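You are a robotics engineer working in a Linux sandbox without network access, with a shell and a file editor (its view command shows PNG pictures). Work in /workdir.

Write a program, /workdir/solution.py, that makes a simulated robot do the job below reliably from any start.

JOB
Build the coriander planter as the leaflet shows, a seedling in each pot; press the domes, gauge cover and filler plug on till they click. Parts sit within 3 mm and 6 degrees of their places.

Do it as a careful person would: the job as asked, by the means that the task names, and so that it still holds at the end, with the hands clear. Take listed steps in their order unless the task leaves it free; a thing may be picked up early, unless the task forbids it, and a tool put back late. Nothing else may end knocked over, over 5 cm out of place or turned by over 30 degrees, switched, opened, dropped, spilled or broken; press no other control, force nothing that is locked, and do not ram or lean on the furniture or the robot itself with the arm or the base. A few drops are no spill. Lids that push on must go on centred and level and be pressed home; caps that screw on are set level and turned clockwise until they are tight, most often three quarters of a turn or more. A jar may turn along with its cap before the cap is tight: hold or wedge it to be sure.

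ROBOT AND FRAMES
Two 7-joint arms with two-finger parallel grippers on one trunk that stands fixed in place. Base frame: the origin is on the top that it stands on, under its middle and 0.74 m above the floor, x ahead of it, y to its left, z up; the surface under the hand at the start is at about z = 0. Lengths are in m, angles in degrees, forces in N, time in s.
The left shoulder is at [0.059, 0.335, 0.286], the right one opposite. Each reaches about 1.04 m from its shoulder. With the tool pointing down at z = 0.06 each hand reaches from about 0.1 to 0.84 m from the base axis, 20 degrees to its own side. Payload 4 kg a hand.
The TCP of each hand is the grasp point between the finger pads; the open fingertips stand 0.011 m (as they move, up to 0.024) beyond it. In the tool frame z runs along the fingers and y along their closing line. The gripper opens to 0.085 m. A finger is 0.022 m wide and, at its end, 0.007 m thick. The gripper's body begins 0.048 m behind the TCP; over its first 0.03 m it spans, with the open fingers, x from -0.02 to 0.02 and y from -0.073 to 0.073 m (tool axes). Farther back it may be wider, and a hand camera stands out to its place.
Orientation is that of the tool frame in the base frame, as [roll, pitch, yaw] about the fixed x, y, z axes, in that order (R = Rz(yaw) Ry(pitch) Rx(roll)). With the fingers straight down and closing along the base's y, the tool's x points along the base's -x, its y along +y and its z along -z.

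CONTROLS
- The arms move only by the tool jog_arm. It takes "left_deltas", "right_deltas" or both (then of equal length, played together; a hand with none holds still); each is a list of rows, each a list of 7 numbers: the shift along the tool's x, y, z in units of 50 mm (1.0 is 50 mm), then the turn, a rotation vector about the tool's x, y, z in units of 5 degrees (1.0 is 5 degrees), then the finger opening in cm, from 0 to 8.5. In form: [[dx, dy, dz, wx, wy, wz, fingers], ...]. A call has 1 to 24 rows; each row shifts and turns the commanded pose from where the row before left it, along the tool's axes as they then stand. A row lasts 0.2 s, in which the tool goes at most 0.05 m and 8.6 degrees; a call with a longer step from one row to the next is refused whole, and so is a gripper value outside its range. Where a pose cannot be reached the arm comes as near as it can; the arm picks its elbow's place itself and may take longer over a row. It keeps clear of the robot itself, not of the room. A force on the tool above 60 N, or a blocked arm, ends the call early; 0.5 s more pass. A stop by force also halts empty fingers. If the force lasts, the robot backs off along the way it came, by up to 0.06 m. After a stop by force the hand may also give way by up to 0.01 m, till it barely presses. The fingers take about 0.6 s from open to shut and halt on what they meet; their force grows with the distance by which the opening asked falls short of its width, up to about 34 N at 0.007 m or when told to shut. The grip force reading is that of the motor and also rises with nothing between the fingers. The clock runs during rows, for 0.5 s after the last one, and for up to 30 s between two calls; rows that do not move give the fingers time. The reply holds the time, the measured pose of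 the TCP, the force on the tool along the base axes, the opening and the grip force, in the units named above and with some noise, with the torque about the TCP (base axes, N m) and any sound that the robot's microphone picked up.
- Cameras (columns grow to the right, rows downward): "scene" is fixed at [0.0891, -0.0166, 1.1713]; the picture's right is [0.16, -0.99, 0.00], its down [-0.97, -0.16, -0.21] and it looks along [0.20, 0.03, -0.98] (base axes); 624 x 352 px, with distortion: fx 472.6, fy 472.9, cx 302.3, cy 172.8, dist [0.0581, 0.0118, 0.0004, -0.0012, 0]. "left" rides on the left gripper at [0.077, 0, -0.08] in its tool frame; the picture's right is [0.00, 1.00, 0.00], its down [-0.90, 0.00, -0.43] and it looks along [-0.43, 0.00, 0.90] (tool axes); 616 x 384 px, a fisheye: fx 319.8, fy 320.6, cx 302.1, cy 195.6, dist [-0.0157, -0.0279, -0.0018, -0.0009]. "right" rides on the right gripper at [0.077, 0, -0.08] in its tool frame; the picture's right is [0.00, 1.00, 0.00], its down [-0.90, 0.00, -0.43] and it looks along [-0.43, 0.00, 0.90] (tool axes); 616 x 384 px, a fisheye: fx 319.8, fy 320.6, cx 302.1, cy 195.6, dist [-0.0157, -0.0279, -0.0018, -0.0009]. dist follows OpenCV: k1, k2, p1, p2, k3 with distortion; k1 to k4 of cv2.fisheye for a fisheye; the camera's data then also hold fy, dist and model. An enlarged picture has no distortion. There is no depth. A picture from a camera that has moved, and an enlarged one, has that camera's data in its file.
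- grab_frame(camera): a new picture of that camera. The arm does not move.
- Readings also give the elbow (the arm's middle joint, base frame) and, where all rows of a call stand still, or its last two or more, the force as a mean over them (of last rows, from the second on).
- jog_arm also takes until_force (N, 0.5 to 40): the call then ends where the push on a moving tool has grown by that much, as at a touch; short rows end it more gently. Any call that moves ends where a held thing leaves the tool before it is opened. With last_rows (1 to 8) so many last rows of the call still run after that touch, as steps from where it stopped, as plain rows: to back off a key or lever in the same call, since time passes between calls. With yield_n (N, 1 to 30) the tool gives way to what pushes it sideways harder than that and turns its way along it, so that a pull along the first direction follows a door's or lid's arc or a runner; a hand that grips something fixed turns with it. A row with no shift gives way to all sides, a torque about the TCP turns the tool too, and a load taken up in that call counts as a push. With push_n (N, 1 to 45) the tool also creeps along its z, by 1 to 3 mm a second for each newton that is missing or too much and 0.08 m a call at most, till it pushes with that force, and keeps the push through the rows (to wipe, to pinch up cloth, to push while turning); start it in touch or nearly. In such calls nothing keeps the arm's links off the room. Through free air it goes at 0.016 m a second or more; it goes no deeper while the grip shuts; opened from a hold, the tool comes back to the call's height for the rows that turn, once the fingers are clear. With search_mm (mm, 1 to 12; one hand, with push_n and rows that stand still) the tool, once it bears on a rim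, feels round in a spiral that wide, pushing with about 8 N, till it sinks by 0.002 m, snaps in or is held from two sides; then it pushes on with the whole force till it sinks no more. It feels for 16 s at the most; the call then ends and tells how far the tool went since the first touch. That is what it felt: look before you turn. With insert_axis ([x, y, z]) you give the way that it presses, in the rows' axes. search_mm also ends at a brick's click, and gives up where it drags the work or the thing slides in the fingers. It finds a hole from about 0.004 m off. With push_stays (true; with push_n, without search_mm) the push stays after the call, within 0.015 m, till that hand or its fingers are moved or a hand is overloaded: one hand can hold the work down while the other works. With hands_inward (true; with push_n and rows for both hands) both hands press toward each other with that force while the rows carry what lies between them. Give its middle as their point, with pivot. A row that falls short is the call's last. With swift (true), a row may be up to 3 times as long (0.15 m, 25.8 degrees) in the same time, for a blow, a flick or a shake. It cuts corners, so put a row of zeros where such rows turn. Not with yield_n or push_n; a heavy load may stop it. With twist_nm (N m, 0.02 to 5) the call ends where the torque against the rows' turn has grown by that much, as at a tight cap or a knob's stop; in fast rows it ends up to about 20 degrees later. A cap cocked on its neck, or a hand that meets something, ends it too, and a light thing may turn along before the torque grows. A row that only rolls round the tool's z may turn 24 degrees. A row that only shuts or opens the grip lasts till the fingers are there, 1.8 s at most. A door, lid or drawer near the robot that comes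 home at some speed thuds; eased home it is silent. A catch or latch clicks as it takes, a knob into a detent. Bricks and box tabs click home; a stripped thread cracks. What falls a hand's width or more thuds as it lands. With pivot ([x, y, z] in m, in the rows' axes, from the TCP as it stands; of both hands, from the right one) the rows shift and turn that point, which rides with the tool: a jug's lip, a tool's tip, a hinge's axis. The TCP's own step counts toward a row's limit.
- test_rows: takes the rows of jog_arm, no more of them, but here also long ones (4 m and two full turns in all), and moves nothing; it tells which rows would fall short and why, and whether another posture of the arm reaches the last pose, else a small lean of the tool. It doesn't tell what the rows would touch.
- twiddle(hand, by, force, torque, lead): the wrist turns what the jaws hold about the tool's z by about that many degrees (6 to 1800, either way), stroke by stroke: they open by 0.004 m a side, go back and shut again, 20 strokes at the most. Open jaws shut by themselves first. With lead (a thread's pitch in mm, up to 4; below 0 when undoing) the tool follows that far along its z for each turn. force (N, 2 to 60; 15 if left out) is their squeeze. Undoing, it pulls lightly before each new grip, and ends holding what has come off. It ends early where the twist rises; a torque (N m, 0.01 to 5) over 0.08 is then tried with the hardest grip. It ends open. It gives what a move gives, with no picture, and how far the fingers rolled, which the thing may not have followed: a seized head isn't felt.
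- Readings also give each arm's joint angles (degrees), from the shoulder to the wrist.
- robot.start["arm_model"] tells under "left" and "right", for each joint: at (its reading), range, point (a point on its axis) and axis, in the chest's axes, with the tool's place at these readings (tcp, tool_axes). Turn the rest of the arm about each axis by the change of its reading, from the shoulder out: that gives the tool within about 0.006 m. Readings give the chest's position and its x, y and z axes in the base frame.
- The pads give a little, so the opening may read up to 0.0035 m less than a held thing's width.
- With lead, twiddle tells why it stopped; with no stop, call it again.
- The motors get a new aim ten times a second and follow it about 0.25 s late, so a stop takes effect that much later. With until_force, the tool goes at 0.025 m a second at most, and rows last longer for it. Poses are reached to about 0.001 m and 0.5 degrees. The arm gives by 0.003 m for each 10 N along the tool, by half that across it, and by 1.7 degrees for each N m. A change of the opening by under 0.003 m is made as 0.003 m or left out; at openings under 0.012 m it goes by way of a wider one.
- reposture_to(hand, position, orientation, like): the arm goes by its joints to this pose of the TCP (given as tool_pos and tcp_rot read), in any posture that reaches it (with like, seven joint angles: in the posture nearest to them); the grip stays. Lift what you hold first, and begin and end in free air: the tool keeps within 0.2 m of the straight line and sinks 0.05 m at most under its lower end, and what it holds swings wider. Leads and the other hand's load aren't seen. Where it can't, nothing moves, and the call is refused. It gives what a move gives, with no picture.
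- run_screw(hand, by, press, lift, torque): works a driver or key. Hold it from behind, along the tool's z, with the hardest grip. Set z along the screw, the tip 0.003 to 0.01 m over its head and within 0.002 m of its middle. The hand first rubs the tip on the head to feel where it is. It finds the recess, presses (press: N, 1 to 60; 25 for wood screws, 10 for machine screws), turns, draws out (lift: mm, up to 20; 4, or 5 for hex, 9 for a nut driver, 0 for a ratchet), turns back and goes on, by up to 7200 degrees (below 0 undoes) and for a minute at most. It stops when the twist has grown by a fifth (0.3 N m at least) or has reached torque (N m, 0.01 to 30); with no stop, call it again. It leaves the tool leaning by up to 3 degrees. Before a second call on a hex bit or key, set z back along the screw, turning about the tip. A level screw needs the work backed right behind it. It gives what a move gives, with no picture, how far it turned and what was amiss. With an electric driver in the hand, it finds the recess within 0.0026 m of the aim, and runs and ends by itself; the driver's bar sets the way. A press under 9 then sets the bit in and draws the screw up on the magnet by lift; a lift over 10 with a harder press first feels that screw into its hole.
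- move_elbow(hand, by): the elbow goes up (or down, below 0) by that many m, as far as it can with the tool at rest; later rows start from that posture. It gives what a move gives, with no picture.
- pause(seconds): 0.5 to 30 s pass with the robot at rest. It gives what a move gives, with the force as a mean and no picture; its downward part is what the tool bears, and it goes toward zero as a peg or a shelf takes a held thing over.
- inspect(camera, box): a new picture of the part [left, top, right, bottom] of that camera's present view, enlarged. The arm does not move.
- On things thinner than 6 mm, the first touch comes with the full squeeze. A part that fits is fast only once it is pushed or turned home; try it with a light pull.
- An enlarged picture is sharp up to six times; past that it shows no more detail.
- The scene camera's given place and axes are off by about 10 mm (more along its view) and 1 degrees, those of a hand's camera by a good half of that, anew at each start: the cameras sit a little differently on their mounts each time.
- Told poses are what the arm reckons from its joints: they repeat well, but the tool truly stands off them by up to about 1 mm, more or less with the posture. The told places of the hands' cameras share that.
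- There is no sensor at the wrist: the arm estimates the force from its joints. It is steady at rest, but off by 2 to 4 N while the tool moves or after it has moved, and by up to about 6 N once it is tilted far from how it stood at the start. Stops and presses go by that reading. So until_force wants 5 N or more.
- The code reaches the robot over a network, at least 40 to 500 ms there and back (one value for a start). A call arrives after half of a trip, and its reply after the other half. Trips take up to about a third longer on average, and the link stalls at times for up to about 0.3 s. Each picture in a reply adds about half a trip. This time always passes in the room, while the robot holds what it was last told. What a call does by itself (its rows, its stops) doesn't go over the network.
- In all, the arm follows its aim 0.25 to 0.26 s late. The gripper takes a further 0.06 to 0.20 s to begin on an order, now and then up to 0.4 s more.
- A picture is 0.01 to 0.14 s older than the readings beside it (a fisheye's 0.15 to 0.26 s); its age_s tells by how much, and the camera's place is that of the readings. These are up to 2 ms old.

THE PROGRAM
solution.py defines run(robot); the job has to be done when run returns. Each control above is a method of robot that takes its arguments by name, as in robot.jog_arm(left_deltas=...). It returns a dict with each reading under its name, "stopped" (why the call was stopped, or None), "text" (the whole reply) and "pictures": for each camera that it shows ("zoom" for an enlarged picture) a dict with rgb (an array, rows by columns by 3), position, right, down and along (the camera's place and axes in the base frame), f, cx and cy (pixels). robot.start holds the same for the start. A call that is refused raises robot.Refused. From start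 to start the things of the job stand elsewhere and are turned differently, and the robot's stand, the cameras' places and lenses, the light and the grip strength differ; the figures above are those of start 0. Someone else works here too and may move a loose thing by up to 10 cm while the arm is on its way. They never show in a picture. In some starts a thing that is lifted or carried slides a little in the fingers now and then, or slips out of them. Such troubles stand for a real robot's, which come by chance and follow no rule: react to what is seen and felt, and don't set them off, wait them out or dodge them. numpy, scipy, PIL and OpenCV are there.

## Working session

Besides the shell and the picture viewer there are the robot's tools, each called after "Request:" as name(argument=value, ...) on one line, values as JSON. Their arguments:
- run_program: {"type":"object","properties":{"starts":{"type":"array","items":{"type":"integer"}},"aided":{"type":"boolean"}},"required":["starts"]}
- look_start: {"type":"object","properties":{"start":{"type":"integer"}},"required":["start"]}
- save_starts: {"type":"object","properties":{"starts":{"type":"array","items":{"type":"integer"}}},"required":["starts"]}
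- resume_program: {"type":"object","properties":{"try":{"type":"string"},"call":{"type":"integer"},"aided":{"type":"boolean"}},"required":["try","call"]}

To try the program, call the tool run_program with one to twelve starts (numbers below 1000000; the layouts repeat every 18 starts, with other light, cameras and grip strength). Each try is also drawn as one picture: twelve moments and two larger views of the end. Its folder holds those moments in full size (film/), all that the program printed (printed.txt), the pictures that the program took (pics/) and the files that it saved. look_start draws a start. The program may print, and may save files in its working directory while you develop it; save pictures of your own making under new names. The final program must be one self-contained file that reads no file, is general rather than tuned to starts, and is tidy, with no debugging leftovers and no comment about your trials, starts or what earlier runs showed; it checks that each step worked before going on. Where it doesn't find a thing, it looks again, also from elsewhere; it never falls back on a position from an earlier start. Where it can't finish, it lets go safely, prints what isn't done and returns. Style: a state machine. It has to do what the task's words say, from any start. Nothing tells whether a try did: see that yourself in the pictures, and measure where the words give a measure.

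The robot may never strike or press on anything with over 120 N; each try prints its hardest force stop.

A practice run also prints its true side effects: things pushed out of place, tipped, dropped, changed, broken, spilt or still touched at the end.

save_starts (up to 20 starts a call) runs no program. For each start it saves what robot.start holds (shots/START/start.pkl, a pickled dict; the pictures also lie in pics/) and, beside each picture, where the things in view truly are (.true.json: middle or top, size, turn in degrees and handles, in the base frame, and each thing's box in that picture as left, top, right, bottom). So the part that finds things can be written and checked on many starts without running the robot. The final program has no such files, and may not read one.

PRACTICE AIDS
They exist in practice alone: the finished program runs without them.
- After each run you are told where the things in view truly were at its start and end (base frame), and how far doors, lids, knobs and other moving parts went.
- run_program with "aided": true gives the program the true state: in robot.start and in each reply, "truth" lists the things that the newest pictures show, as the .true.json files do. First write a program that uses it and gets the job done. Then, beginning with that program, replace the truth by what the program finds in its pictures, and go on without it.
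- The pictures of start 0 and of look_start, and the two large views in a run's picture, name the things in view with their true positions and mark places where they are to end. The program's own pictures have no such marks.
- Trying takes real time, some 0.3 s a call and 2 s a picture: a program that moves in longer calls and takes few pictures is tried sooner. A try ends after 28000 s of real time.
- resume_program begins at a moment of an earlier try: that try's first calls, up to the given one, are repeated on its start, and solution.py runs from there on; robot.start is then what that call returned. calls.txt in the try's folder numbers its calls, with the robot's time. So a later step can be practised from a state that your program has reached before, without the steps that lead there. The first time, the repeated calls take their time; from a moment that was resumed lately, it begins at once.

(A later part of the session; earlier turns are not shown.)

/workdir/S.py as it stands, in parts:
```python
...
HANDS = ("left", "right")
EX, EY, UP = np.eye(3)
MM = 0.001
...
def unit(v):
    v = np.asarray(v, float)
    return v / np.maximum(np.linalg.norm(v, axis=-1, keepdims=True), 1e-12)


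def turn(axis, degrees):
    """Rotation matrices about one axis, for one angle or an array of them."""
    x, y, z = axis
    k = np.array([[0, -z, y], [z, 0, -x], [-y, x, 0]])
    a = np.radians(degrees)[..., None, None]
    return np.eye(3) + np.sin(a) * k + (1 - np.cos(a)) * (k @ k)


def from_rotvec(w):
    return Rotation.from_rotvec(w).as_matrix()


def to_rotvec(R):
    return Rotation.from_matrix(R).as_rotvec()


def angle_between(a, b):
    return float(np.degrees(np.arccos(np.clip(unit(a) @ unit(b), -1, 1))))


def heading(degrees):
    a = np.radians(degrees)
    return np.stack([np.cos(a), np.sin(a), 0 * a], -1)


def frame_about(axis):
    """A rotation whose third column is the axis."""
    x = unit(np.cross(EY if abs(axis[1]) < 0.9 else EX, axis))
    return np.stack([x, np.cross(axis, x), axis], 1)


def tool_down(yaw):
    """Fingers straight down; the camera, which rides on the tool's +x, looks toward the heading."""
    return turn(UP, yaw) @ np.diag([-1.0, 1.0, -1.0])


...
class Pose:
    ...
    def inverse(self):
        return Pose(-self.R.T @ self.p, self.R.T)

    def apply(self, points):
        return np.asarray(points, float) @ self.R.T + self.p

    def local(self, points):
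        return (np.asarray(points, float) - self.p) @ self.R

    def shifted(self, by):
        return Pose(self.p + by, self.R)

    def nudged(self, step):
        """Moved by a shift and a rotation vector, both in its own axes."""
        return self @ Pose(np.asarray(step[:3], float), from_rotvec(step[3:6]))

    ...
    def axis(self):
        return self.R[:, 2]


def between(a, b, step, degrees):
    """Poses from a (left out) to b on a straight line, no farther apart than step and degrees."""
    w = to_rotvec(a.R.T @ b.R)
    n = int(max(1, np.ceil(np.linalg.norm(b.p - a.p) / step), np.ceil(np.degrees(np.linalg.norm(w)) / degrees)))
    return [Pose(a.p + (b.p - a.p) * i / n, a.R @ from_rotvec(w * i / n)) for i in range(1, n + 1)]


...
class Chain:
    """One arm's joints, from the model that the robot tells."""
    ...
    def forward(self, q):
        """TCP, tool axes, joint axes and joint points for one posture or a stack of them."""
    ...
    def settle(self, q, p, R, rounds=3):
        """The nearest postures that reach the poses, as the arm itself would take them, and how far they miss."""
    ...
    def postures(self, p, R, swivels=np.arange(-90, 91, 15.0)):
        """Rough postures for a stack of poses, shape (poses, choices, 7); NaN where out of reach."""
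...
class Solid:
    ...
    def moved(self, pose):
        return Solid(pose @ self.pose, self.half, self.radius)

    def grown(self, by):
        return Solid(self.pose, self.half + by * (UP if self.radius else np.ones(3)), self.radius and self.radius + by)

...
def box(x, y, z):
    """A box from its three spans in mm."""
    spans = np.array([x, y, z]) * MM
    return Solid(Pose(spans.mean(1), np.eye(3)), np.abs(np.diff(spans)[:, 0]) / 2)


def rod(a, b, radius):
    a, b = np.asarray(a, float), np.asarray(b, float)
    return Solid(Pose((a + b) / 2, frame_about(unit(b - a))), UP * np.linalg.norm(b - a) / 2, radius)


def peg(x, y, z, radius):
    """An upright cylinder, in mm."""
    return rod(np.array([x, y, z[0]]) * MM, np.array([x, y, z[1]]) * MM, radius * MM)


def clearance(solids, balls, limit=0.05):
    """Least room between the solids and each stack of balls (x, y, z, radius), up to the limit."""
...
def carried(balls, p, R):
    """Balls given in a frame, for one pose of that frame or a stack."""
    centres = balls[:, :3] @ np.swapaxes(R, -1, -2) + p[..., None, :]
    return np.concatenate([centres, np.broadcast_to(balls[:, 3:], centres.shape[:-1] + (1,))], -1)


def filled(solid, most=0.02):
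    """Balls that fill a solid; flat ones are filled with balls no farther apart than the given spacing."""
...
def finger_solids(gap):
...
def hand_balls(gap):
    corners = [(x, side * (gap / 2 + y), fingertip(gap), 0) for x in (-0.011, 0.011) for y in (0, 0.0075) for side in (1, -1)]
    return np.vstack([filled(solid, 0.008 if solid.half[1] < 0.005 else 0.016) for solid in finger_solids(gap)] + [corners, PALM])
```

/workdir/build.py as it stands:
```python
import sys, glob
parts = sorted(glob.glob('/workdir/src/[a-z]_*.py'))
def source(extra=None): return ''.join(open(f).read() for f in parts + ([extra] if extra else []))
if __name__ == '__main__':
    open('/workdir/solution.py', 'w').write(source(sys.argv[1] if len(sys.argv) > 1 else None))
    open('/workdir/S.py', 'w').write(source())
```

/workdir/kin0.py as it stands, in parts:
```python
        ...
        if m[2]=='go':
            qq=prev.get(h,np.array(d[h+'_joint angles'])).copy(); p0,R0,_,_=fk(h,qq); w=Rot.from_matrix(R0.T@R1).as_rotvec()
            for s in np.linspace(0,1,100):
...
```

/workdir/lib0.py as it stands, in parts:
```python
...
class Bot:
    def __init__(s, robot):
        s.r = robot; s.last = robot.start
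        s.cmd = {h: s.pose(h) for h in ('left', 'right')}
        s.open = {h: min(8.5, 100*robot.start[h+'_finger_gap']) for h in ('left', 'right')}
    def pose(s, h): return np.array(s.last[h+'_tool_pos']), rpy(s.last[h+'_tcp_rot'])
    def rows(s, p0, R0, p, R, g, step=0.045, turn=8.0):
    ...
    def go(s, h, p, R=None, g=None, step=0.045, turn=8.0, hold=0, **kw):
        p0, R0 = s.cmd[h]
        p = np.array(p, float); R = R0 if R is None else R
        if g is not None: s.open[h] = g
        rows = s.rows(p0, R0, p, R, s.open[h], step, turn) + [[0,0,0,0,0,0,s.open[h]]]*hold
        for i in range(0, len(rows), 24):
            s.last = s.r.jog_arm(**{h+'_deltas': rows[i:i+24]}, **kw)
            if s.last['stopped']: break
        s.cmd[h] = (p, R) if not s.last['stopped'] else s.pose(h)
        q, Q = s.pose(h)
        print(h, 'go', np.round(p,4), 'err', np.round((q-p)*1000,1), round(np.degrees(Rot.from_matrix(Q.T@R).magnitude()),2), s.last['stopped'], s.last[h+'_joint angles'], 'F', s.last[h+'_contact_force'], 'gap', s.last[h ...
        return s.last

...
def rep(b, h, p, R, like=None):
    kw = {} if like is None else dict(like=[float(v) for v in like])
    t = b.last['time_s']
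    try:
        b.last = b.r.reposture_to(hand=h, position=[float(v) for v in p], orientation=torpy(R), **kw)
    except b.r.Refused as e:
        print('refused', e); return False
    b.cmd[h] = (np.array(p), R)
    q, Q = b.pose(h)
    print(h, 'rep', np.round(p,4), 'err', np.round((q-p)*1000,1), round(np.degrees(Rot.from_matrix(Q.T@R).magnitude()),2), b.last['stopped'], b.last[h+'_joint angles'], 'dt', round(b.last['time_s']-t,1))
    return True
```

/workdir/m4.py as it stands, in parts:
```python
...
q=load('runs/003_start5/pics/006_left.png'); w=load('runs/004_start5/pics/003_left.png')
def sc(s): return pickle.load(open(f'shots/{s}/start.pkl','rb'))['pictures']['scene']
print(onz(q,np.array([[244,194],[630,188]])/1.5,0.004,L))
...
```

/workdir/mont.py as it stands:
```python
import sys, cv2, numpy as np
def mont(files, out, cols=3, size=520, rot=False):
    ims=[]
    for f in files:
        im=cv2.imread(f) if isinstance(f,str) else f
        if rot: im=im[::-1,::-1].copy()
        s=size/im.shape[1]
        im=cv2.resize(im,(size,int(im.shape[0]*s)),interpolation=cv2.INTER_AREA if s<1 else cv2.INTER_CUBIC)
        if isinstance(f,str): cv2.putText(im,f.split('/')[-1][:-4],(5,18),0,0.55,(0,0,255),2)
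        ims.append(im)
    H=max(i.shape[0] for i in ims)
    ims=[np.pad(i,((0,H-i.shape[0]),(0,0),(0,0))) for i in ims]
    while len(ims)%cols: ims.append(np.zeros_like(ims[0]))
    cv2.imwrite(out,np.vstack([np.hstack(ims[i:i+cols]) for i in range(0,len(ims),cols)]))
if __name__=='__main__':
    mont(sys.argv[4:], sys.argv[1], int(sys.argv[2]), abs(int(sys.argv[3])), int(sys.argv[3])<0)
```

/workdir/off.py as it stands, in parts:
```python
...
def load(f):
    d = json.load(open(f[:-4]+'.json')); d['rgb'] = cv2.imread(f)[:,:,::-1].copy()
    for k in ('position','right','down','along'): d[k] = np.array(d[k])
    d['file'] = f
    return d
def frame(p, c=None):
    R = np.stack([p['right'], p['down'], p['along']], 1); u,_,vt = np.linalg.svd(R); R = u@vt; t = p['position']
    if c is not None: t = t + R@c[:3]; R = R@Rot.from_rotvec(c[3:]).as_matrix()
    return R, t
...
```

```bash
cd /workdir && cat > src/d_kinds.py <<'E'


# ---------------------------------------------------------------- the things of the job

def circle(x, y, z, radius, count=72):
    """Points of a level circle, from mm."""
    return (np.array([x, y, z]) + radius * heading(np.arange(count) * 360 / count)) * MM


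def corners(solid):
    return solid.pose.apply(np.stack(np.meshgrid(*[(-h, h) for h in solid.half]), -1).reshape(-1, 3))


@dataclass
class Piece:
    """A convex piece whose outline shows in pictures; or an opening, of which one side or both show."""
    points: np.ndarray
    colour: str = ""
    opening: bool = False
    side: int = 0


@dataclass(eq=False)
class Kind:
    """A shape in its own frame: the origin is the middle of its foot and z is its axis."""
    name: str
    pieces: list
    solids: list
    opaque: list

    def __post_init__(self):
        self.hull = np.vstack([piece.points for piece in self.pieces if not piece.opening])
        self.height = self.hull[:, 2].max()
        self.balls = np.vstack([filled(solid) for solid in self.solids])


def lathed(name, profiles, openings=(), clear=(), extra=()):
    """A round part, from the (height, radius) profile in mm of each of its coloured pieces."""
    pieces = [Piece(np.vstack([circle(0, 0, h, r) for h, r in profile]), colour) for colour, profile in profiles]
    pieces += [Piece(circle(0, 0, h, r), opening=True) for h, r in openings]
    solids = [peg(0, 0, (profile[0][0], profile[-1][0]), max(r for _, r in profile)) for _, profile in profiles]
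    opaque = [peg(0, 0, (h0 + 0.3, h1 - 0.3), min(r0, r1) - 0.3) for i, (_, profile) in enumerate(profiles) if i not in clear
              for (h0, r0), (h1, r1) in zip(profile, profile[1:])]
    return Kind(name, pieces, solids + list(extra), opaque + [solid.grown(-0.004) for solid in extra])


WICK = lathed("wick", [("orange", [(0, 5), (1, 6), (35, 6), (36, 5)])])
FLOAT = lathed("float", [("white", [(0, 6), (2, 7.5), (75, 7.5)]), ("red", [(75, 7.5), (107, 7.5), (110, 5.5)])])
PLUG = lathed("filler plug", [("green", [(0, 8.7), (2, 10), (10, 10)]), ("green", [(10, 15), (21, 15), (24.5, 12.8)])])
COVER = lathed("gauge cover", [("milky", [(0, 14.8), (46, 14.4)]), ("blue", [(46, 14.4), (48, 14.3), (52, 12)])], clear=[0])
POT = lathed("pot", [("black", [(0, 17.7), (35.5, 21.5)]), ("black", [(35.5, 28), (39.5, 28)]),
                     ("black", [(39.5, 23.4), (49, 23.4), (51, 22.4)])], openings=[(51, 20.3)])
SEEDLING = lathed("seedling", [("brown", [(0, 12), (3, 13.5), (45, 17.7), (57, 17.2)])], extra=[peg(0, 0, (66, 97), 20)])
DOME = lathed("dome", [("milky", [(0, 28.4), (4, 28.4)]), ("milky", [(4, 26.9), (67, 26.1), (74, 24), (77.5, 17)])], clear=[0, 1])

STATIONS = (-126, -60, 6, 72)
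GAUGE, FILLER = (136, 24), (136, -24)


def make_deck():
    plate, handle, collar = box((-170, 170), (-55, 55), (8, 12)), box((-40, 40), (41, 53), (12, 32)), peg(*GAUGE, (12, 22), 11.5)
    pieces = [Piece(corners(plate), "white"), Piece(corners(handle), "white")]
    for x, y, r in [(u, 0, 22.6) for u in STATIONS] + [(*FILLER, 10.4)]:
        pieces += [Piece(circle(x, y, z, r), opening=True, side=side) for z, side in ((12, 1), (8, -1))]
    pieces.append(Piece(circle(*GAUGE, 22, 8.5), opening=True, side=1))
    solids = [plate, handle, collar, box((-164, 164), (-49, 49), (0, 8))]
    return Kind("deck", pieces, solids, [solid.grown(-0.0004) for solid in solids[1:3]])


def make_tank():
    walls = [box((-170, 170), (50 * s, 55 * s), (0, 68)) for s in (1, -1)] + [box((165 * s, 170 * s), (-55, 55), (0, 68)) for s in (1, -1)]
    pieces = [Piece(corners(box((-170, 170), (-55, 55), (0, 68))), "teal"),
              Piece(corners(box((-165, 165), (-50, 50), (68, 68))), opening=True, side=1)]
    for u in STATIONS:
        pieces += [Piece(np.vstack([circle(u, 0, z, 10) for z in (4, 16)])), Piece(circle(u, 0, 16, 7), opening=True)]
    solids = walls + [box((-165, 165), (-50, 50), (0, 4))] + [peg(u, 0, (4, 16), 10) for u in STATIONS]
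    return Kind("tank", pieces, solids, [wall.grown(-0.0004) for wall in walls])


DECK, TANK = make_deck(), make_tank()
SLAB = box((-168.5, 168.5), (-422.5, 422.5), (0, 12))
BOARD = Kind("board", [Piece(corners(SLAB), "grey")], [SLAB], [])


@dataclass(eq=False)
class Thing:
    kind: Kind
    pose: Pose
    fitted: bool = False

    @property
    def middle(self):
        return self.pose.apply(UP * self.kind.height / 2)

    def solids(self):
        return [solid.moved(self.pose) for solid in self.kind.solids]


# ---------------------------------------------------------------- the workplace

TABLE = box((-2000, 2000), (-2000, 2000), (-100, 0))
POST = [peg(0, 0, (0, 80), 46), box((-117, 68), (-32, 32), (70, 112)), rod((-0.015, 0, 0.11), (-0.165, 0.01, 0.72), 0.025)]
UNSEEN = [box((0, 2000), (-2000, 2000), (0, 130)), box((620, 2000), (-2000, 2000), (0, 280)),
          box((680, 2000), (-2000, 2000), (0, 2000)), box((-2000, 2000), (-2000, -585), (0, 2000))]

# These stand in the board's frame.
WALLS = [box((372, 2000), (-2000, 2000), (0, 2000)), box((-2000, 2000), (-2000, -597), (0, 2000))]
LEAFLET = [box((-60, 0), (-227, 203), (0, 315)).moved(Pose(np.array([0.188, 0, 0]), turn(EY, 29.5) @ turn(UP, 180) @ turn(EX, 0))),
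           box((185, 372), (-237, 213), (0, 10))]
HOLDERS = [peg(x, -322.5, (12, 24), 10.5) for x in (-123.5, -42.5, 39.5, 120.5)] + [peg(-88.5, -382.5, (12, 32), 12.5)]


@dataclass
class Scene:
    """What is known to be on the table."""
    board: Thing = None
    tank: Thing = None
    deck: Thing = None
    parts: list = field(default_factory=list)

    def furniture(self):
        if self.board is None:
            return UNSEEN + POST
        return [TABLE] + POST + [solid.moved(self.board.pose) for solid in [SLAB] + WALLS + LEAFLET + HOLDERS]

    def solids(self, without=()):
        things = [thing for thing in [self.tank, self.deck] + self.parts if thing is not None and thing not in without]
        return self.furniture() + [solid for thing in things for solid in thing.solids()]
E
cat > src/f_arm.py <<'E'


# ---------------------------------------------------------------- moving an arm

OPEN = 0.085
JOINT_MARGIN = 10
TRANSIT_ROOM = 0.025


class Setback(Exception):
    """A step did not go as planned."""


def swing(a, b, way=0):
    """Poses on a straight line from a to b that turn about the vertical the short way, or else the long way."""
    D = b.R @ a.R.T
    twist = np.degrees(np.arctan2(D[1, 0] - D[0, 1], D[0, 0] + D[1, 1]))
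    twist -= 360 * np.sign(twist) * way
    w = to_rotvec(a.R.T @ turn(UP, -twist) @ b.R)
    n = int(max(1, np.ceil(np.linalg.norm(b.p - a.p) / 0.045), np.ceil(np.hypot(twist, np.degrees(np.linalg.norm(w))) / 7.5)))
    return [Pose(a.p + (b.p - a.p) * t, turn(UP, twist * t) @ a.R @ from_rotvec(w * t)) for t in np.arange(1, n + 1) / n]


def raised(pose, height):
    return pose.shifted(UP * max(0.0, height - pose.p[2]))


def stacked(poses):
    return np.array([pose.p for pose in poses]), np.array([pose.R for pose in poses])


@dataclass
class Route:
    """A way through free air: tool poses to jog along, then postures to go through, then poses again."""
    leave: list
    postures: list
    arrive: list


class Arm:
    def __init__(self, robot, hand, scene):
        self.robot, self.hand, self.scene = robot, hand, scene
        self.chain = Chain(robot.start, hand)
        self.side = np.sign(self.chain.shoulder[1])
        self.other = None
        self.load = None
        self.opening = OPEN
        self.read(robot.start)
        self.lens = robot.start["pictures"][hand]
        self.mount = self.pose.inverse() @ camera_pose(self.lens)
        self.correction = np.zeros(6)
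        self.white = np.ones(3)
        foot = self.chain.shoulder * (1, 1, 0)
        self.column = [rod(foot, foot + 0.22 * UP, 0.047), rod(foot + 0.2 * UP, foot + 0.34 * UP, 0.066)]

    def read(self, reply):
        self.reply = reply
        self.q = np.array(reply[self.hand + "_joint angles"])
        self.pose = Pose(np.array(reply[self.hand + "_tool_pos"]),
                         Rotation.from_euler("xyz", reply[self.hand + "_tcp_rot"], degrees=True).as_matrix())
        self.gap = reply[self.hand + "_finger_gap"]
        self.force = np.array(reply[self.hand + "_contact_force"])

    # What the arm takes up.

    def link_balls(self, q):
        points = self.chain.forward(q)[3]
        t = np.linspace(0, 1, 8)[:, None]
        line = [points[..., i, None, :] * (1 - t) + points[..., j, None, :] * t for i, j in ((1, 3), (3, 5), (5, 6))]
        centres = np.concatenate([line[0][..., 2:, :], line[1], line[2][..., 1:5, :]], -2)
        return np.concatenate([centres, np.full(centres.shape[:-1] + (1,), 0.055)], -1)

    def tool_balls(self, opening=None):
        balls = hand_balls(self.gap if opening is None or self.load else opening)
        return np.vstack([balls, carried(self.load.kind.balls, self.load.pose.p, self.load.pose.R)]) if self.load else balls

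    def links(self):
        points = self.chain.forward(self.q)[3]
        return self.column + [rod(points[i], points[j], 0.055).grown(0.002) for i, j in ((1, 3), (3, 5), (5, 6))]

    def body(self):
        return self.links() + [solid.moved(self.pose) for solid in (peg(0, 0, (-150, 25), 75), peg(60, 0, (-180, -70), 50))]

    def obstacles(self, without=()):
        return self.scene.solids(without) + self.other.body()

    def room(self, q, balls, solids):
        """Least room round the hand and the links, in each of the postures."""
        p, R = self.chain.forward(q)[:2]
        return np.minimum(clearance(solids + self.column, carried(balls, p, R)), clearance(solids, self.link_balls(q)))

    # Planning.

    def effort(self, p, R):
        """How awkward each of the poses is to take from the present posture; infinite where out of reach."""
        q = self.chain.postures(p, R, np.arange(-60, 61, 20.0))
        margin, travel = self.chain.margin(q), np.abs(q - self.q)
        elbow = self.chain.forward(np.nan_to_num(q))[3][..., 3, 2]
        cost = (travel.max(-1) + travel.sum(-1) / 4) / 200 + np.maximum(30 - margin, 0) / 15 + np.maximum(0.55 - elbow, 0) * 5
        cost += np.maximum(20 - np.abs(q[..., 5]), 0) / 20
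        return np.where(margin > JOINT_MARGIN - 3, cost, np.inf).min(-1)

    def traces(self, q, poses):
        """The postures along the poses, or None where the arm would come near a limit or drop its elbow."""
        path, good = self.chain.follow(q, poses)
        least = min(JOINT_MARGIN, self.chain.margin(q) - 0.5)
        fine = good and self.chain.margin(path).min() > least and self.chain.margin(path[-1]) > JOINT_MARGIN
        return path if fine else None

    def can_go_on(self, q, stops, solids):
        """Whether the arm can follow straight lines through the stops with its links clear."""
        poses = [pose for a, b in zip(stops, stops[1:]) for pose in between(a, b, 0.03, 6)]
        path = self.traces(q, poses or stops)
        return path is not None and clearance(solids, self.link_balls(path)).min() > 0.01

    def elbow_droop(self, q):
        """How far the elbow is swivelled from its highest place, in degrees."""
        shoulder, elbow, wrist = self.chain.forward(q)[3][[1, 3, 5]]
        line = unit(wrist - shoulder)
        return angle_between(np.cross(line, elbow - shoulder), np.cross(line, UP))

    def route(self, stops, opening=None, by_joints=False):
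        """A clear way to the first of the stops, from where the others can be reached; None if there is none."""
        solids, balls, goal = self.obstacles(), self.tool_balls(opening), stops[0]
        ends = clearance(solids + self.column, carried(balls, *stacked([self.pose, goal])))
        if ends[1] < 0.004:
            return None
        needed = min(TRANSIT_ROOM, ends.min() - 0.002)
        find = self.joint_route if by_joints else self.jog_route
        return find(stops, solids, lambda path: self.room(path, balls, solids).min() > needed)

    def jog_route(self, stops, solids, is_clear):
        goal = stops[0]
        for height, detour in ((0, False), (0.22, False), (0.32, False), (0.32, True)):
            a, b = raised(self.pose, height), raised(goal, height)
            for way in (0, 1):
                across = swing(a, b, way)
                if detour:
                    half = across[len(across) // 2]
                    via = Pose(np.array([0.38, np.clip(half.p[1], -0.3, 0.3), height]), half.R)
                    across = swing(a, via) + swing(via, b)
                poses = (swing(self.pose, a) if a.p[2] > self.pose.p[2] else []) + across + (swing(b, goal) if b.p[2] > goal.p[2] else [])
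                path = self.traces(self.q, poses)
                if path is not None and self.elbow_droop(path[-1]) < 40 and is_clear(path) and self.can_go_on(path[-1], stops, solids):
                    return Route(poses, [], [])
        return None

    def joint_route(self, stops, solids, is_clear):
        goal = stops[0]
        for height in (0.25, 0.36):
            leave, top = swing(self.pose, raised(self.pose, height)), raised(goal, height)
            out = self.chain.follow(self.q, leave)[0]
            q = self.chain.postures(top.p[None], top.R[None])[0]
            q, miss = self.chain.settle(q[self.chain.margin(q) > JOINT_MARGIN], top.p, top.R, 6)
            q = q[miss < 0.001]
            cost = np.abs(q - out[-1]).max(-1) / 4 + [self.elbow_droop(one) for one in q] - np.minimum(self.chain.margin(q), 30)
            for end in q[np.argsort(cost)[:6]]:
                arrive = swing(top, goal)
                down = self.traces(end, arrive)
                line = np.linspace(out[-1], end, int(np.abs(end - out[-1]).max() / 5) + 2)
                if down is not None and is_clear(np.vstack([out, line, down])) and self.can_go_on(down[-1], stops, solids):
                    return Route(leave, self.legs(line), arrive)
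        return None

    def legs(self, line):
        """The fewest postures that cut a line of postures into legs that the robot will take."""
        p = self.chain.forward(line)[0]
        for count in range(1, 6):
            cuts = np.linspace(0, len(line) - 1, count + 1).astype(int)
            if all(p[i:j + 1, 2].min() > min(p[i, 2], p[j, 2]) - 0.03
                   and np.linalg.norm(p[i:j + 1] - np.linspace(p[i], p[j], j + 1 - i), axis=1).max() < 0.15 for i, j in zip(cuts, cuts[1:])):
                break
        return list(line[cuts[1:]])

    def first_reachable(self, options, opening=None, tries=10):
        """Of (cost, stops, tag) options the cheapest to which there is a route: (cost, route, stops, tag), or None."""
        if not options:
            return None
        costs = np.array([cost for cost, _, _ in options])
        costs = costs + np.max([self.effort(*stacked([stops[end] for _, stops, _ in options])) for end in (0, -1)], 0)
        order = [i for i in np.argsort(costs) if np.isfinite(costs[i])]
        order = order[:tries // 2] + order[tries // 2::max(1, len(order) // (2 * tries))][:tries // 2]
        for by_joints in (False, True):
            for i in order:
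                route = self.route(options[i][1], opening, by_joints)
                if route:
                    return (costs[i] + by_joints, route, *options[i][1:])
        return None

    # Moving.

    def rows(self, poses):
        rows, at = [], self.pose
        for pose in poses:
            step = at.inverse() @ pose
            rows.append([*map(float, step.p / 0.05), *map(float, np.degrees(to_rotvec(step.R)) / 5), round(self.opening * 100, 3)])
            at = pose
        return rows

    def jog(self, poses, **options):
        """Plays rows through the poses; True if they ran to their end."""
        rows = self.rows(poses)
        for i in range(0, len(rows), 24):
            self.read(self.robot.jog_arm(**{self.hand + "_deltas": rows[i:i + 24]}, **options))
            if self.reply["stopped"]:
                return False
        return True

    def follow(self, poses):
        if poses and not (self.jog(poses + poses[-1:]) and self.is_at(poses[-1])):
            raise Setback(f"the {self.hand} arm stopped on its way ({self.reply['stopped'] or 'it fell short'})")

    def is_at(self, pose):
        off = pose.inverse() @ self.pose
        return np.linalg.norm(off.p) < 0.005 and np.linalg.norm(to_rotvec(off.R)) < 0.04

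    def line(self, goal, step=0.03):
        self.follow(between(self.pose, goal, step, 7))

    def travel(self, route, opening=None):
        if opening is not None and not self.load:
            self.opening = opening
        self.follow(route.leave)
        for q in route.postures:
            pose = self.chain.pose(q)
            angles = Rotation.from_matrix(pose.R).as_euler("xyz", degrees=True)
            try:
                self.read(self.robot.reposture_to(hand=self.hand, position=pose.p.tolist(), orientation=angles.tolist(), like=q.tolist()))
            except self.robot.Refused:
                raise Setback(f"the {self.hand} arm refused a change of posture")
            if np.abs(self.q - q).max() > 15:
                raise Setback(f"the {self.hand} arm took another posture than planned")
        self.follow(route.arrive)

    def go_to_any(self, options, opening=None):
        """Travels to the best of the options and returns its stops and tag."""
        best = self.first_reachable(options, opening)
        if best is None:
            raise Setback(f"the {self.hand} arm finds no clear way")
        self.travel(best[1], opening)
        return best[2:]

    def parking(self):
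        foot = self.chain.shoulder * (1, 1, 0)
        return [(0, [Pose(foot + turn(UP, out * self.side) @ (0.36, 0, 0.58), turn(UP, out * self.side) @ turn(EY, -45) @ tool_down(yaw))], None)
                for out in ((35,) if self.side > 0 else (8,)) for yaw in (90, 135, 180, 225, 270)]

    def park(self):
        """Lifts the hand out of the other arm's way."""
        if not any(self.is_at(stops[0]) for _, stops, _ in self.parking()):
            self.go_to_any(self.parking())

    # Looking.

    def camera(self):
        return (self.pose @ self.mount).nudged(self.correction)

    def viewpoints(self, target, distance, leans):
        """Options for looking at the target, from each (degrees off the vertical, heading) and with any roll."""
        options = []
        for lean, towards in leans:
            back = turn(UP, towards) @ turn(EY, lean) @ UP
            R, eye = frame_about(-back), target + distance * back
            options += [(0, [Pose(eye, R @ turn(UP, roll)) @ self.mount.inverse()], None) for roll in range(0, 360, 20)]
        return [(max(0, angle_between(stops[0].axis, -UP) - 30) / 30, stops, tag) for _, stops, tag in options]

    def snap(self, points=None):
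        """An enlarged picture round the points, or of the whole middle of the view."""
        height, width = self.lens["rgb"].shape[:2]
        centre, half = np.array([width, height]) / 2, height / 2
        if points is not None:
            q = self.camera().local(points)
            off = np.arctan2(np.hypot(q[:, 0], q[:, 1]), q[:, 2])[:, None]
            uv = unit(q[:, :2]) * off * self.lens["f"] + (self.lens["cx"], self.lens["cy"])
            half = np.clip(np.ptp(uv, axis=0).max() / 2 + 12, 52, half)
            centre = np.clip((uv.min(0) + uv.max(0)) / 2, half, (width - half, height - half))
        reply = self.robot.inspect(camera=self.hand, box=[int(v) for v in (*(centre - half), *(centre + half))])
        blockers = [solid.moved(self.pose).grown(0.002) for solid in finger_solids(self.gap)]
        return View(reply["pictures"]["zoom"], self, blockers + self.links()[:3] + self.other.body())
E
cat > src/e_vision.py <<'E'


# ---------------------------------------------------------------- seeing

def camera_pose(picture):
    axes = np.stack([picture["right"], picture["down"], picture["along"]], 1)
    return Pose(np.array(picture["position"], float), Rotation.from_matrix(axes).as_matrix())


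class View:
    def __init__(self, picture, arm, blockers):
        self.picture, self.blockers, self.hand = picture, blockers, arm.hand
E
cat > x_survey.py <<'E'

import pickle, time
def run(robot):
    scene = Scene()
    L, R = arms = [Arm(robot, h, scene) for h in HANDS]
    L.other, R.other = R, L
    out = []
    t0 = time.time()
    for arm, spots in ((L, [(0.46, 0.14), (0.48, 0.40), (0.25, 0.42), (0.20, 0.13)]), (R, [(0.46, -0.14), (0.48, -0.42), (0.25, -0.45), (0.20, -0.15)])):
        arm.other.park()
        for x, y in spots:
            try:
                arm.go_to_any(arm.viewpoints(np.array([x, y, 0]), 0.44, [(0, 0)]) + [(c+1,s,t) for c,s,t in arm.viewpoints(np.array([x, y, 0]), 0.44, [(12, a) for a in range(0, 360, 60)])], OPEN)
            except Setback as e:
                print('setback', e, arm.reply['text'][-300:]); continue
            v = arm.snap()
            print(arm.hand, x, y, arm.q, round(arm.elbow_droop(arm.q)), arm.reply['time_s'], round(time.time()-t0), round(time.process_time()))
            out.append(dict(picture=v.picture, hand=arm.hand, q={a.hand: a.q for a in arms}, gap=arm.gap, pose=(arm.pose.p, arm.pose.R)))
    pickle.dump(dict(start=robot.start, views=out), open('survey.pkl', 'wb'))
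E
python3 build.py x_survey.py
cat > fake.py <<'E'
"""Kinematic stand-in for the robot."""
import pickle, numpy as np
from S import *
class Fake:
    class Refused(Exception): pass
    def __init__(s, start):
        s.start = pickle.load(open(f'/workdir/shots/{start}/start.pkl','rb')) if isinstance(start,int) else start
        s.ch = {h: Chain(s.start,h) for h in HANDS}; s.q = {h: np.array(s.start[h+'_joint angles']) for h in HANDS}
        s.gap = {h: 0.085 for h in HANDS}; s.t = 0; s.n = 0; s.nrep = 0
    def reply(s):
        r = dict(stopped=None, text='', time_s=round(s.t,1))
        for h in HANDS:
            P = s.ch[h].pose(s.q[h])
            r.update({h+'_joint angles': s.q[h].round(1), h+'_tool_pos': P.p, h+'_tcp_rot': Rotation.from_matrix(P.R).as_euler('xyz',degrees=True), h+'_finger_gap': s.gap[h], h+'_contact_force':[0,0,0]})
        return r
    def jog_arm(s, left_deltas=None, right_deltas=None, **kw):
        h = 'left' if left_deltas else 'right'; rows = left_deltas or right_deltas
        P = s.ch[h].pose(s.q[h]); assert len(rows) <= 24
        for r in rows:
            r = np.array(r); assert np.linalg.norm(r[:3]) <= 1 and np.linalg.norm(r[3:6])*5 <= 8.6, r
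            P = P.nudged([*(r[:3]*0.05), *np.radians(r[3:6]*5)]); s.q[h] = s.ch[h].settle(s.q[h], P.p, P.R)[0]; s.gap[h] = r[6]/100
        s.t += 0.2*len(rows)+0.7; s.n += 1
        return s.reply()
    def reposture_to(s, hand, position, orientation, like):
        s.t += max(3, np.abs(s.q[hand]-like).max()/20); s.q[hand] = np.array(like); s.nrep += 1; print('  reposture', hand)
        return s.reply()
    def inspect(s, camera, box): return dict(pictures=dict(zoom={}))
    def test_rows(s, **kw): return dict(text='every row is in reach')
E
cd tmp && python3 -c "
import sys; sys.path.insert(0,'..')
import fake, solution
solution.run(fake.Fake(5))
"
```

```text
  reposture right
left 0.46 0.14 [ -3.   21.4 -10.   80.6 -21.2  84.8 106.7] 5 8.4 1 1
left 0.48 0.4 [-28.2  16.8   5.7  87.  -26.5  83.5 108.5] 2 10.5 1 1
left 0.25 0.42 [-44.7 -10.8  20.4 116.  -19.4  85.4 118. ] 6 12.6 1 1
left 0.2 0.13 [-10.7  -5.9 -23.3 112.  -24.8  86.4 122.3] 4 15.7 1 1
right 0.46 -0.14 [ 19.3  12.6 -34.2  95.1  33.7  73.8 -92.3] 9 22.5 1 1
right 0.48 -0.42 [ -3.7  10.  -17.   96.4  29.5  72.9 -91.6] 4 24.6 1 1
right 0.25 -0.45 [  -6.5   -6.7  -12.9  113.    21.2   85.6 -120.2] 3 26.7 1 1
right 0.2 -0.15 [  24.5   -7.8  -57.3  110.4   17.2   83.6 -114.5] 11 29.8 1 1
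```

Request:
run_program(starts=[0,1,2,3,4,5])

```text
start 0: the program ran to its end; ended at 34 s after 18 calls; force stops 0; side effects: none; picture: runs/008_start0/film.png
truly, at the start (base frame, m): planter deck middle [0.439, 0.048, 0.028], turned 98.0 degrees; clay wick middle [0.226, -0.239, 0.03], turned 12.0 degrees; plant pot middle [0.194, 0.265, 0.038], turned -1.0 degrees; coriander seedling middle [0.378, 0.454, 0.047], turned -69.0 degrees; clay wick middle [0.329, -0.269, 0.03], turned 135.0 degrees; plant pot middle [0.309, 0.496, 0.023], turned 143.0 degrees; coriander seedling middle [0.322, 0.309, 0.059], turned -42.0 degrees; clay wick middle [0.371, -0.239, 0.03], turned -15.0 degrees; plant pot middle [0.478, 0.295, 0.038], turned -30.0 degrees; coriander seedling middle [0.21, 0.356, 0.059], turned -150.0 degrees; clay wick middle [0.425, -0.226, 0.03], turned 179.0 degrees; plant pot middle [0.471, 0.493, 0.023], turned -179.0 degrees; coriander seedling middle [0.386, 0.341, 0.059], turned 99.0 degrees; gauge float middle [0.27, -0.37, 0.067], turned -90.0 degrees; plant dome middle [0.212, -0.425, 0.033], turned 35.0 degrees; plant dome middle [0.197, -0.299, 0.038], turned -167.0 degrees
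truly, at the end (base frame, m): planter deck middle [0.439, 0.048, 0.028], turned 98.0 degrees; clay wick middle [0.226, -0.239, 0.03], turned 12.0 degrees; plant pot middle [0.194, 0.265, 0.038], turned -1.0 degrees; coriander seedling middle [0.378, 0.454, 0.047], turned -69.0 degrees; clay wick middle [0.329, -0.269, 0.03], turned 135.0 degrees; plant pot middle [0.309, 0.496, 0.023], turned 143.0 degrees; coriander seedling middle [0.322, 0.309, 0.059], turned -42.0 degrees; clay wick middle [0.371, -0.239, 0.03], turned -15.0 degrees; plant pot middle [0.478, 0.295, 0.038], turned -30.0 degrees; coriander seedling middle [0.21, 0.356, 0.059], turned -150.0 degrees; clay wick middle [0.425, -0.226, 0.03], turned 179.0 degrees; plant pot middle [0.471, 0.493, 0.023], turned -179.0 degrees; coriander seedling middle [0.386, 0.341, 0.059], turned 99.0 degrees; gauge float middle [0.27, -0.37, 0.067], turned -90.0 degrees; plant dome middle [0.212, -0.425, 0.033], turned 35.0 degrees; plant dome middle [0.197, -0.299, 0.038], turned -167.0 degrees
left 0.46 0.14 [-13.6  23.4 -26.8  79.9 -14.9  83.  100.7] 13 6.9 8 0
left 0.48 0.4 [-41.3  17.6 -12.   86.4 -21.8  81.7 103.7] 5 9.5 12 0
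left 0.25 0.42 [-61.2  -9.7   7.  115.6 -21.1  86.9 121.5] 2 12.2 17 0
left 0.2 0.13 [-27.6  -6.2 -38.2 111.6 -25.6  87.3 124.4] 7 15.9 22 1
right 0.46 -0.14 [-36.   21.2 -54.7  90.5  -7.8  69.6  76.6] 22 22.8 31 1
right 0.48 -0.42 [-66.3   5.4 -36.5 102.5 -21.2  61.9  68.6] 4 26.1 37 1
right 0.25 -0.45 [-86.5 -21.9  -2.7 123.5 -27.1  81.3  98.8] 4 29.0 41 1
right 0.2 -0.15 [-52.4 -20.1 -38.2 118.1 -32.3  94.6 130. ] 25 33.2 47 1

start 1: the program ran to its end; ended at 37 s after 20 calls; force stops 0; side effects: none; picture: runs/008_start1/film.png
truly, at the start (base frame, m): planter deck middle [0.418, 0.062, 0.028], turned -89.0 degrees; clay wick middle [0.179, -0.342, 0.018], turned 144.0 degrees; plant pot middle [0.144, 0.215, 0.023], turned -89.0 degrees; coriander seedling middle [0.238, 0.306, 0.059], turned -148.0 degrees; clay wick middle [0.226, -0.38, 0.03], turned 32.0 degrees; plant pot middle [0.496, 0.396, 0.038], turned 92.0 degrees; coriander seedling middle [0.286, 0.507, 0.018], turned 12.0 degrees; clay wick middle [0.308, -0.333, 0.03], turned 159.0 degrees; plant pot middle [0.17, 0.328, 0.026], turned 177.0 degrees; coriander seedling middle [0.518, 0.307, 0.059], turned -39.0 degrees; clay wick middle [0.372, -0.291, 0.03], turned 0.0 degrees; plant pot middle [0.439, 0.3, 0.038], turned -32.0 degrees; coriander seedling middle [0.366, 0.419, 0.059], turned 4.0 degrees; gauge float middle [0.27, -0.37, 0.067], turned -90.0 degrees; plant dome middle [0.216, -0.212, 0.038], turned -141.0 degrees; plant dome middle [0.313, -0.244, 0.038], turned -105.0 degrees
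truly, at the end (base frame, m): planter deck middle [0.418, 0.062, 0.028], turned -89.0 degrees; clay wick middle [0.179, -0.342, 0.018], turned 144.0 degrees; plant pot middle [0.144, 0.215, 0.023], turned -89.0 degrees; coriander seedling middle [0.238, 0.306, 0.059], turned -148.0 degrees; clay wick middle [0.226, -0.38, 0.03], turned 32.0 degrees; plant pot middle [0.496, 0.396, 0.038], turned 92.0 degrees; coriander seedling middle [0.286, 0.507, 0.018], turned 12.0 degrees; clay wick middle [0.308, -0.333, 0.03], turned 159.0 degrees; plant pot middle [0.17, 0.328, 0.026], turned 177.0 degrees; coriander seedling middle [0.518, 0.307, 0.059], turned -39.0 degrees; clay wick middle [0.372, -0.291, 0.03], turned 0.0 degrees; plant pot middle [0.439, 0.3, 0.038], turned -32.0 degrees; coriander seedling middle [0.366, 0.419, 0.059], turned 4.0 degrees; gauge float middle [0.27, -0.37, 0.067], turned -90.0 degrees; plant dome middle [0.216, -0.212, 0.038], turned -141.0 degrees; plant dome middle [0.313, -0.244, 0.038], turned -105.0 degrees
left 0.46 0.14 [-30.   31.5 -58.2  79.3   1.1  81.1  86.4] 33 6.8 9 0
left 0.48 0.4 [-66.3  24.6 -51.1  85.2  -6.7  78.   89.3] 24 9.4 12 0
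left 0.25 0.42 [-109.2  -10.7  -31.5  114.7  -25.2   91.3  132.3] 10 11.8 17 0
left 0.2 0.13 [-87.9 -11.2 -95.3 104.4 -25.3  96.3 146.9] 18 15.9 23 1
right 0.46 -0.14 [-28.1  18.  -42.   90.5 -13.6  71.   81.8] 15 26.6 38 1
right 0.48 -0.42 [-52.9   4.3 -21.8 102.7 -23.2  62.7  70.1] 2 29.7 43 1
right 0.25 -0.45 [-73.3 -22.3   4.7 123.8 -24.3  78.4  92.5] 3 32.3 48 2
right 0.2 -0.15 [-28.1  -6.9 -34.  112.1 -24.7  89.3 128.5] 7 37.0 54 2

start 2: the program ran to its end; ended at 29 s after 18 calls; force stops 0; side effects: none; picture: runs/008_start2/film.png
truly, at the start (base frame, m): planter deck middle [0.405, -0.035, 0.028], turned -90.0 degrees; clay wick middle [0.296, -0.289, 0.03], turned 11.0 degrees; plant pot middle [0.08, 0.231, 0.023], turned -116.0 degrees; coriander seedling middle [0.235, 0.236, 0.059], turned -127.0 degrees; clay wick middle [0.251, -0.399, 0.03], turned -24.0 degrees; plant pot middle [0.463, 0.448, 0.023], turned -4.0 degrees; coriander seedling middle [0.227, 0.312, 0.059], turned -76.0 degrees; clay wick middle [0.306, -0.332, 0.03], turned -90.0 degrees; plant pot middle [0.351, 0.225, 0.038], turned -90.0 degrees; coriander seedling middle [0.277, 0.18, 0.059], turned 176.0 degrees; clay wick middle [0.293, -0.37, 0.03], turned -34.0 degrees; plant pot middle [0.472, 0.238, 0.038], turned -167.0 degrees; coriander seedling middle [0.386, 0.384, 0.059], turned -33.0 degrees; gauge float middle [0.22, -0.42, 0.067], turned -90.0 degrees; plant dome middle [0.229, -0.277, 0.038], turned 134.0 degrees; plant dome middle [0.089, -0.469, 0.026], turned -152.0 degrees
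truly, at the end (base frame, m): planter deck middle [0.405, -0.035, 0.028], turned -90.0 degrees; clay wick middle [0.296, -0.289, 0.03], turned 11.0 degrees; plant pot middle [0.08, 0.231, 0.023], turned -116.0 degrees; coriander seedling middle [0.235, 0.236, 0.059], turned -127.0 degrees; clay wick middle [0.251, -0.399, 0.03], turned -24.0 degrees; plant pot middle [0.463, 0.448, 0.023], turned -4.0 degrees; coriander seedling middle [0.227, 0.312, 0.059], turned -76.0 degrees; clay wick middle [0.306, -0.332, 0.03], turned -90.0 degrees; plant pot middle [0.351, 0.225, 0.038], turned -90.0 degrees; coriander seedling middle [0.277, 0.18, 0.059], turned 176.0 degrees; clay wick middle [0.293, -0.37, 0.03], turned -34.0 degrees; plant pot middle [0.472, 0.238, 0.038], turned -167.0 degrees; coriander seedling middle [0.386, 0.384, 0.059], turned -33.0 degrees; gauge float middle [0.22, -0.42, 0.067], turned -90.0 degrees; plant dome middle [0.229, -0.277, 0.038], turned 134.0 degrees; plant dome middle [0.089, -0.469, 0.026], turned -152.0 degrees
left 0.46 0.14 [  7.1  21.    5.2  80.7 -26.1  87.  111.1] 2 6.8 10 0
left 0.48 0.4 [-16.5  17.3  21.4  87.1 -30.4  85.8 112.6] 8 9.2 14 1
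left 0.25 0.42 [-28.9 -12.5  33.  116.3 -17.5  83.9 114.2] 11 11.4 18 1
left 0.2 0.13 [  7.3  -5.5  -7.8 112.3 -23.6  85.2 119.6] 1 14.6 22 1
right 0.46 -0.14 [-143.1  -18.8 -129.3   90.5  -39.3   85.4  109. ] 20 20.8 31 1
right 0.48 -0.42 [-154.9  -10.  -109.6  102.1  -36.2   70.9   85.6] 15 23.4 34 1
right 0.25 -0.45 [-153.4   23.5 -133.4  114.1    5.2   75.9   68.3] 30 25.8 39 1
right 0.2 -0.15 [-113.5    8.5 -129.2  111.6  -16.6   84.6  116.5] 8 29.0 43 1

start 3: the program ran to its end; ended at 33 s after 18 calls; force stops 0; side effects: none; picture: runs/008_start3/film.png
truly, at the start (base frame, m): planter deck middle [0.455, 0.015, 0.028], turned -90.0 degrees; clay wick middle [0.385, -0.181, 0.03], turned 104.0 degrees; plant pot middle [0.312, 0.488, 0.023], turned 23.0 degrees; coriander seedling middle [0.175, 0.18, 0.047], turned -77.0 degrees; clay wick middle [0.173, -0.361, 0.018], turned 36.0 degrees; plant pot middle [0.278, 0.298, 0.038], turned 47.0 degrees; coriander seedling middle [0.459, 0.371, 0.059], turned -90.0 degrees; clay wick middle [0.356, -0.421, 0.018], turned -128.0 degrees; plant pot middle [0.391, 0.303, 0.038], turned -108.0 degrees; coriander seedling middle [0.129, 0.26, 0.018], turned -92.0 degrees; clay wick middle [0.377, -0.115, 0.03], turned 45.0 degrees; plant pot middle [0.484, 0.275, 0.038], turned -90.0 degrees; coriander seedling middle [0.592, 0.398, 0.018], turned -92.0 degrees; gauge float middle [0.27, -0.37, 0.067], turned -90.0 degrees; plant dome middle [0.447, -0.341, 0.038], turned 106.0 degrees; plant dome middle [0.174, -0.025, 0.035], turned 76.0 degrees
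truly, at the end (base frame, m): planter deck middle [0.455, 0.015, 0.028], turned -90.0 degrees; clay wick middle [0.385, -0.181, 0.03], turned 104.0 degrees; plant pot middle [0.312, 0.488, 0.023], turned 23.0 degrees; coriander seedling middle [0.175, 0.18, 0.047], turned -77.0 degrees; clay wick middle [0.173, -0.361, 0.018], turned 36.0 degrees; plant pot middle [0.278, 0.298, 0.038], turned 47.0 degrees; coriander seedling middle [0.459, 0.371, 0.059], turned -90.0 degrees; clay wick middle [0.356, -0.421, 0.018], turned -128.0 degrees; plant pot middle [0.391, 0.303, 0.038], turned -108.0 degrees; coriander seedling middle [0.129, 0.26, 0.018], turned -92.0 degrees; clay wick middle [0.377, -0.115, 0.03], turned 45.0 degrees; plant pot middle [0.484, 0.275, 0.038], turned -90.0 degrees; coriander seedling middle [0.592, 0.398, 0.018], turned -92.0 degrees; gauge float middle [0.27, -0.37, 0.067], turned -90.0 degrees; plant dome middle [0.447, -0.341, 0.038], turned 106.0 degrees; plant dome middle [0.174, -0.025, 0.035], turned 76.0 degrees
left 0.46 0.14 [-14.4  23.6 -27.8  80.  -14.7  82.9 100.5] 14 6.8 9 0
left 0.48 0.4 [-42.   17.7 -13.1  86.1 -21.4  81.7 103.5] 5 9.5 13 0
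left 0.25 0.42 [-61.9  -9.9   6.2 115.6 -21.3  86.9 121.4] 1 12.1 17 1
left 0.2 0.13 [-28.5  -6.1 -38.8 111.5 -25.7  87.5 124.4] 7 15.6 21 1
right 0.46 -0.14 [-35.7  21.4 -54.6  90.3  -7.2  69.9  76.1] 22 22.5 31 1
right 0.48 -0.42 [-66.6   5.5 -36.7 102.6 -21.5  61.8  69.2] 5 25.7 37 1
right 0.25 -0.45 [-88.4 -22.2  -4.  123.4 -27.4  81.8  99.2] 5 28.6 41 1
right 0.2 -0.15 [-53.7 -20.3 -39.1 118.1 -32.4  94.8 130.4] 26 32.8 48 1

start 4: the program ran to its end; ended at 32 s after 20 calls; force stops 0; side effects: none; picture: runs/008_start4/film.png
truly, at the start (base frame, m): planter deck middle [0.455, -0.085, 0.028], turned -90.0 degrees; clay wick middle [0.305, -0.441, 0.03], turned 28.0 degrees; plant pot middle [0.422, 0.297, 0.038], turned 111.0 degrees; coriander seedling middle [0.339, 0.165, 0.059], turned 173.0 degrees; clay wick middle [0.203, -0.257, 0.03], turned 8.0 degrees; plant pot middle [0.146, 0.369, 0.023], turned -179.0 degrees; coriander seedling middle [0.125, 0.023, 0.018], turned 95.0 degrees; clay wick middle [0.377, -0.134, 0.03], turned 166.0 degrees; plant pot middle [0.331, 0.322, 0.038], turned -56.0 degrees; coriander seedling middle [0.504, 0.351, 0.047], turned -10.0 degrees; clay wick middle [0.295, -0.277, 0.03], turned 30.0 degrees; plant pot middle [0.406, 0.184, 0.038], turned -2.0 degrees; coriander seedling middle [0.512, 0.217, 0.059], turned -146.0 degrees; gauge float middle [0.27, -0.47, 0.067], turned -90.0 degrees; plant dome middle [0.188, -0.459, 0.038], turned 80.0 degrees; plant dome middle [0.318, -0.335, 0.051], turned -90.0 degrees
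truly, at the end (base frame, m): planter deck middle [0.455, -0.085, 0.028], turned -90.0 degrees; clay wick middle [0.305, -0.441, 0.03], turned 28.0 degrees; plant pot middle [0.422, 0.297, 0.038], turned 111.0 degrees; coriander seedling middle [0.339, 0.165, 0.059], turned 173.0 degrees; clay wick middle [0.203, -0.257, 0.03], turned 8.0 degrees; plant pot middle [0.146, 0.369, 0.023], turned -179.0 degrees; coriander seedling middle [0.125, 0.023, 0.018], turned 95.0 degrees; clay wick middle [0.377, -0.134, 0.03], turned 166.0 degrees; plant pot middle [0.331, 0.322, 0.038], turned -56.0 degrees; coriander seedling middle [0.504, 0.351, 0.047], turned -10.0 degrees; clay wick middle [0.295, -0.277, 0.03], turned 30.0 degrees; plant pot middle [0.406, 0.184, 0.038], turned -2.0 degrees; coriander seedling middle [0.512, 0.217, 0.059], turned -146.0 degrees; gauge float middle [0.27, -0.47, 0.067], turned -90.0 degrees; plant dome middle [0.188, -0.459, 0.038], turned 80.0 degrees; plant dome middle [0.318, -0.335, 0.051], turned -90.0 degrees
left 0.46 0.14 [-12.2  23.3 -24.8  79.8 -15.6  83.4 101.4] 12 9.3 11 1
left 0.48 0.4 [-39.8  17.2  -9.9  86.8 -22.5  81.4 104.5] 4 11.6 16 1
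left 0.25 0.42 [-59.3  -9.9   9.1 116.1 -21.3  86.4 121.4] 2 13.7 19 1
left 0.2 0.13 [-25.3  -6.3 -36.1 112.  -25.6  87.2 124.2] 6 16.8 23 1
right 0.46 -0.14 [ -1.    6.1  -6.8 100.5 -24.6  64.3  73.4] 1 22.9 32 1
right 0.48 -0.42 [-21.2   3.2  12.2 103.8 -26.1  63.8  73.1] 1 25.2 36 1
right 0.25 -0.45 [-35.8 -26.7  24.7 124.1 -14.   71.4  72.5] 25 27.5 39 1
right 0.2 -0.15 [ 13.7  -6.5   1.9 113.1 -22.   86.3 122.1] 0 31.6 46 2

start 5: the program ran to its end; ended at 31 s after 20 calls; force stops 0; side effects: none; picture: runs/008_start5/film.png
truly, at the start (base frame, m): planter deck middle [0.455, 0.015, 0.028], turned -90.0 degrees; clay wick middle [0.268, -0.25, 0.03], turned 36.0 degrees; plant pot middle [0.137, 0.357, 0.023], turned -84.0 degrees; coriander seedling middle [0.128, 0.185, 0.018], turned 91.0 degrees; clay wick middle [0.172, -0.044, 0.006], turned 90.0 degrees; plant pot middle [0.424, 0.491, 0.023], turned -3.0 degrees; coriander seedling middle [0.462, 0.36, 0.059], turned 52.0 degrees; clay wick middle [0.248, -0.22, 0.03], turned -139.0 degrees; plant pot middle [0.379, 0.306, 0.038], turned 160.0 degrees; coriander seedling middle [0.347, 0.38, 0.059], turned 180.0 degrees; clay wick middle [0.297, -0.339, 0.03], turned 75.0 degrees; plant pot middle [0.275, 0.369, 0.038], turned 92.0 degrees; coriander seedling middle [0.481, 0.216, 0.059], turned -177.0 degrees; gauge float middle [0.27, -0.37, 0.067], turned -90.0 degrees; plant dome middle [0.443, -0.248, 0.038], turned 103.0 degrees; plant dome middle [0.148, -0.33, 0.026], turned -160.0 degrees
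truly, at the end (base frame, m): planter deck middle [0.455, 0.015, 0.028], turned -90.0 degrees; clay wick middle [0.268, -0.25, 0.03], turned 36.0 degrees; plant pot middle [0.137, 0.357, 0.023], turned -84.0 degrees; coriander seedling middle [0.128, 0.185, 0.018], turned 91.0 degrees; clay wick middle [0.172, -0.044, 0.006], turned 90.0 degrees; plant pot middle [0.424, 0.491, 0.023], turned -3.0 degrees; coriander seedling middle [0.462, 0.36, 0.059], turned 52.0 degrees; clay wick middle [0.248, -0.22, 0.03], turned -139.0 degrees; plant pot middle [0.379, 0.306, 0.038], turned 160.0 degrees; coriander seedling middle [0.347, 0.38, 0.059], turned 180.0 degrees; clay wick middle [0.297, -0.339, 0.03], turned 75.0 degrees; plant pot middle [0.275, 0.369, 0.038], turned 92.0 degrees; coriander seedling middle [0.481, 0.216, 0.059], turned -177.0 degrees; gauge float middle [0.27, -0.37, 0.067], turned -90.0 degrees; plant dome middle [0.443, -0.248, 0.038], turned 103.0 degrees; plant dome middle [0.148, -0.33, 0.026], turned -160.0 degrees
left 0.46 0.14 [ -3.6  21.6 -10.9  80.6 -21.   84.7 106.4] 5 9.2 12 1
left 0.48 0.4 [-29.6  16.6   3.8  87.  -26.1  83.3 108.4] 1 11.5 16 1
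left 0.25 0.42 [-45.4 -11.1  19.5 116.1 -19.4  85.3 117.6] 6 13.6 20 1
left 0.2 0.13 [ -7.9  -5.9 -20.5 112.  -24.8  86.5 122.2] 4 16.8 24 1
right 0.46 -0.14 [ 18.9  12.7 -34.7  95.2  34.1  73.7 -92.5] 10 23.6 33 1
right 0.48 -0.42 [ -2.6  10.  -15.4  96.3  29.2  72.8 -91.1] 4 25.9 37 1
right 0.25 -0.45 [  -4.4   -7.1  -11.4  113.3   21.4   85.5 -120.8] 3 28.0 40 1
right 0.2 -0.15 [  22.7   -7.9  -58.4  110.1   16.8   83.7 -113.6] 11 31.2 45 1
```

```bash
cd /workdir && ls runs/008_start1 && python3 mont.py tmp/m.png 4 480 runs/008_start1/pics/*zoom.png runs/008_start2/pics/*zoom.png
```

```text
calls.txt
film
film.png
pics
printed.txt
solution.py
survey.pkl
```

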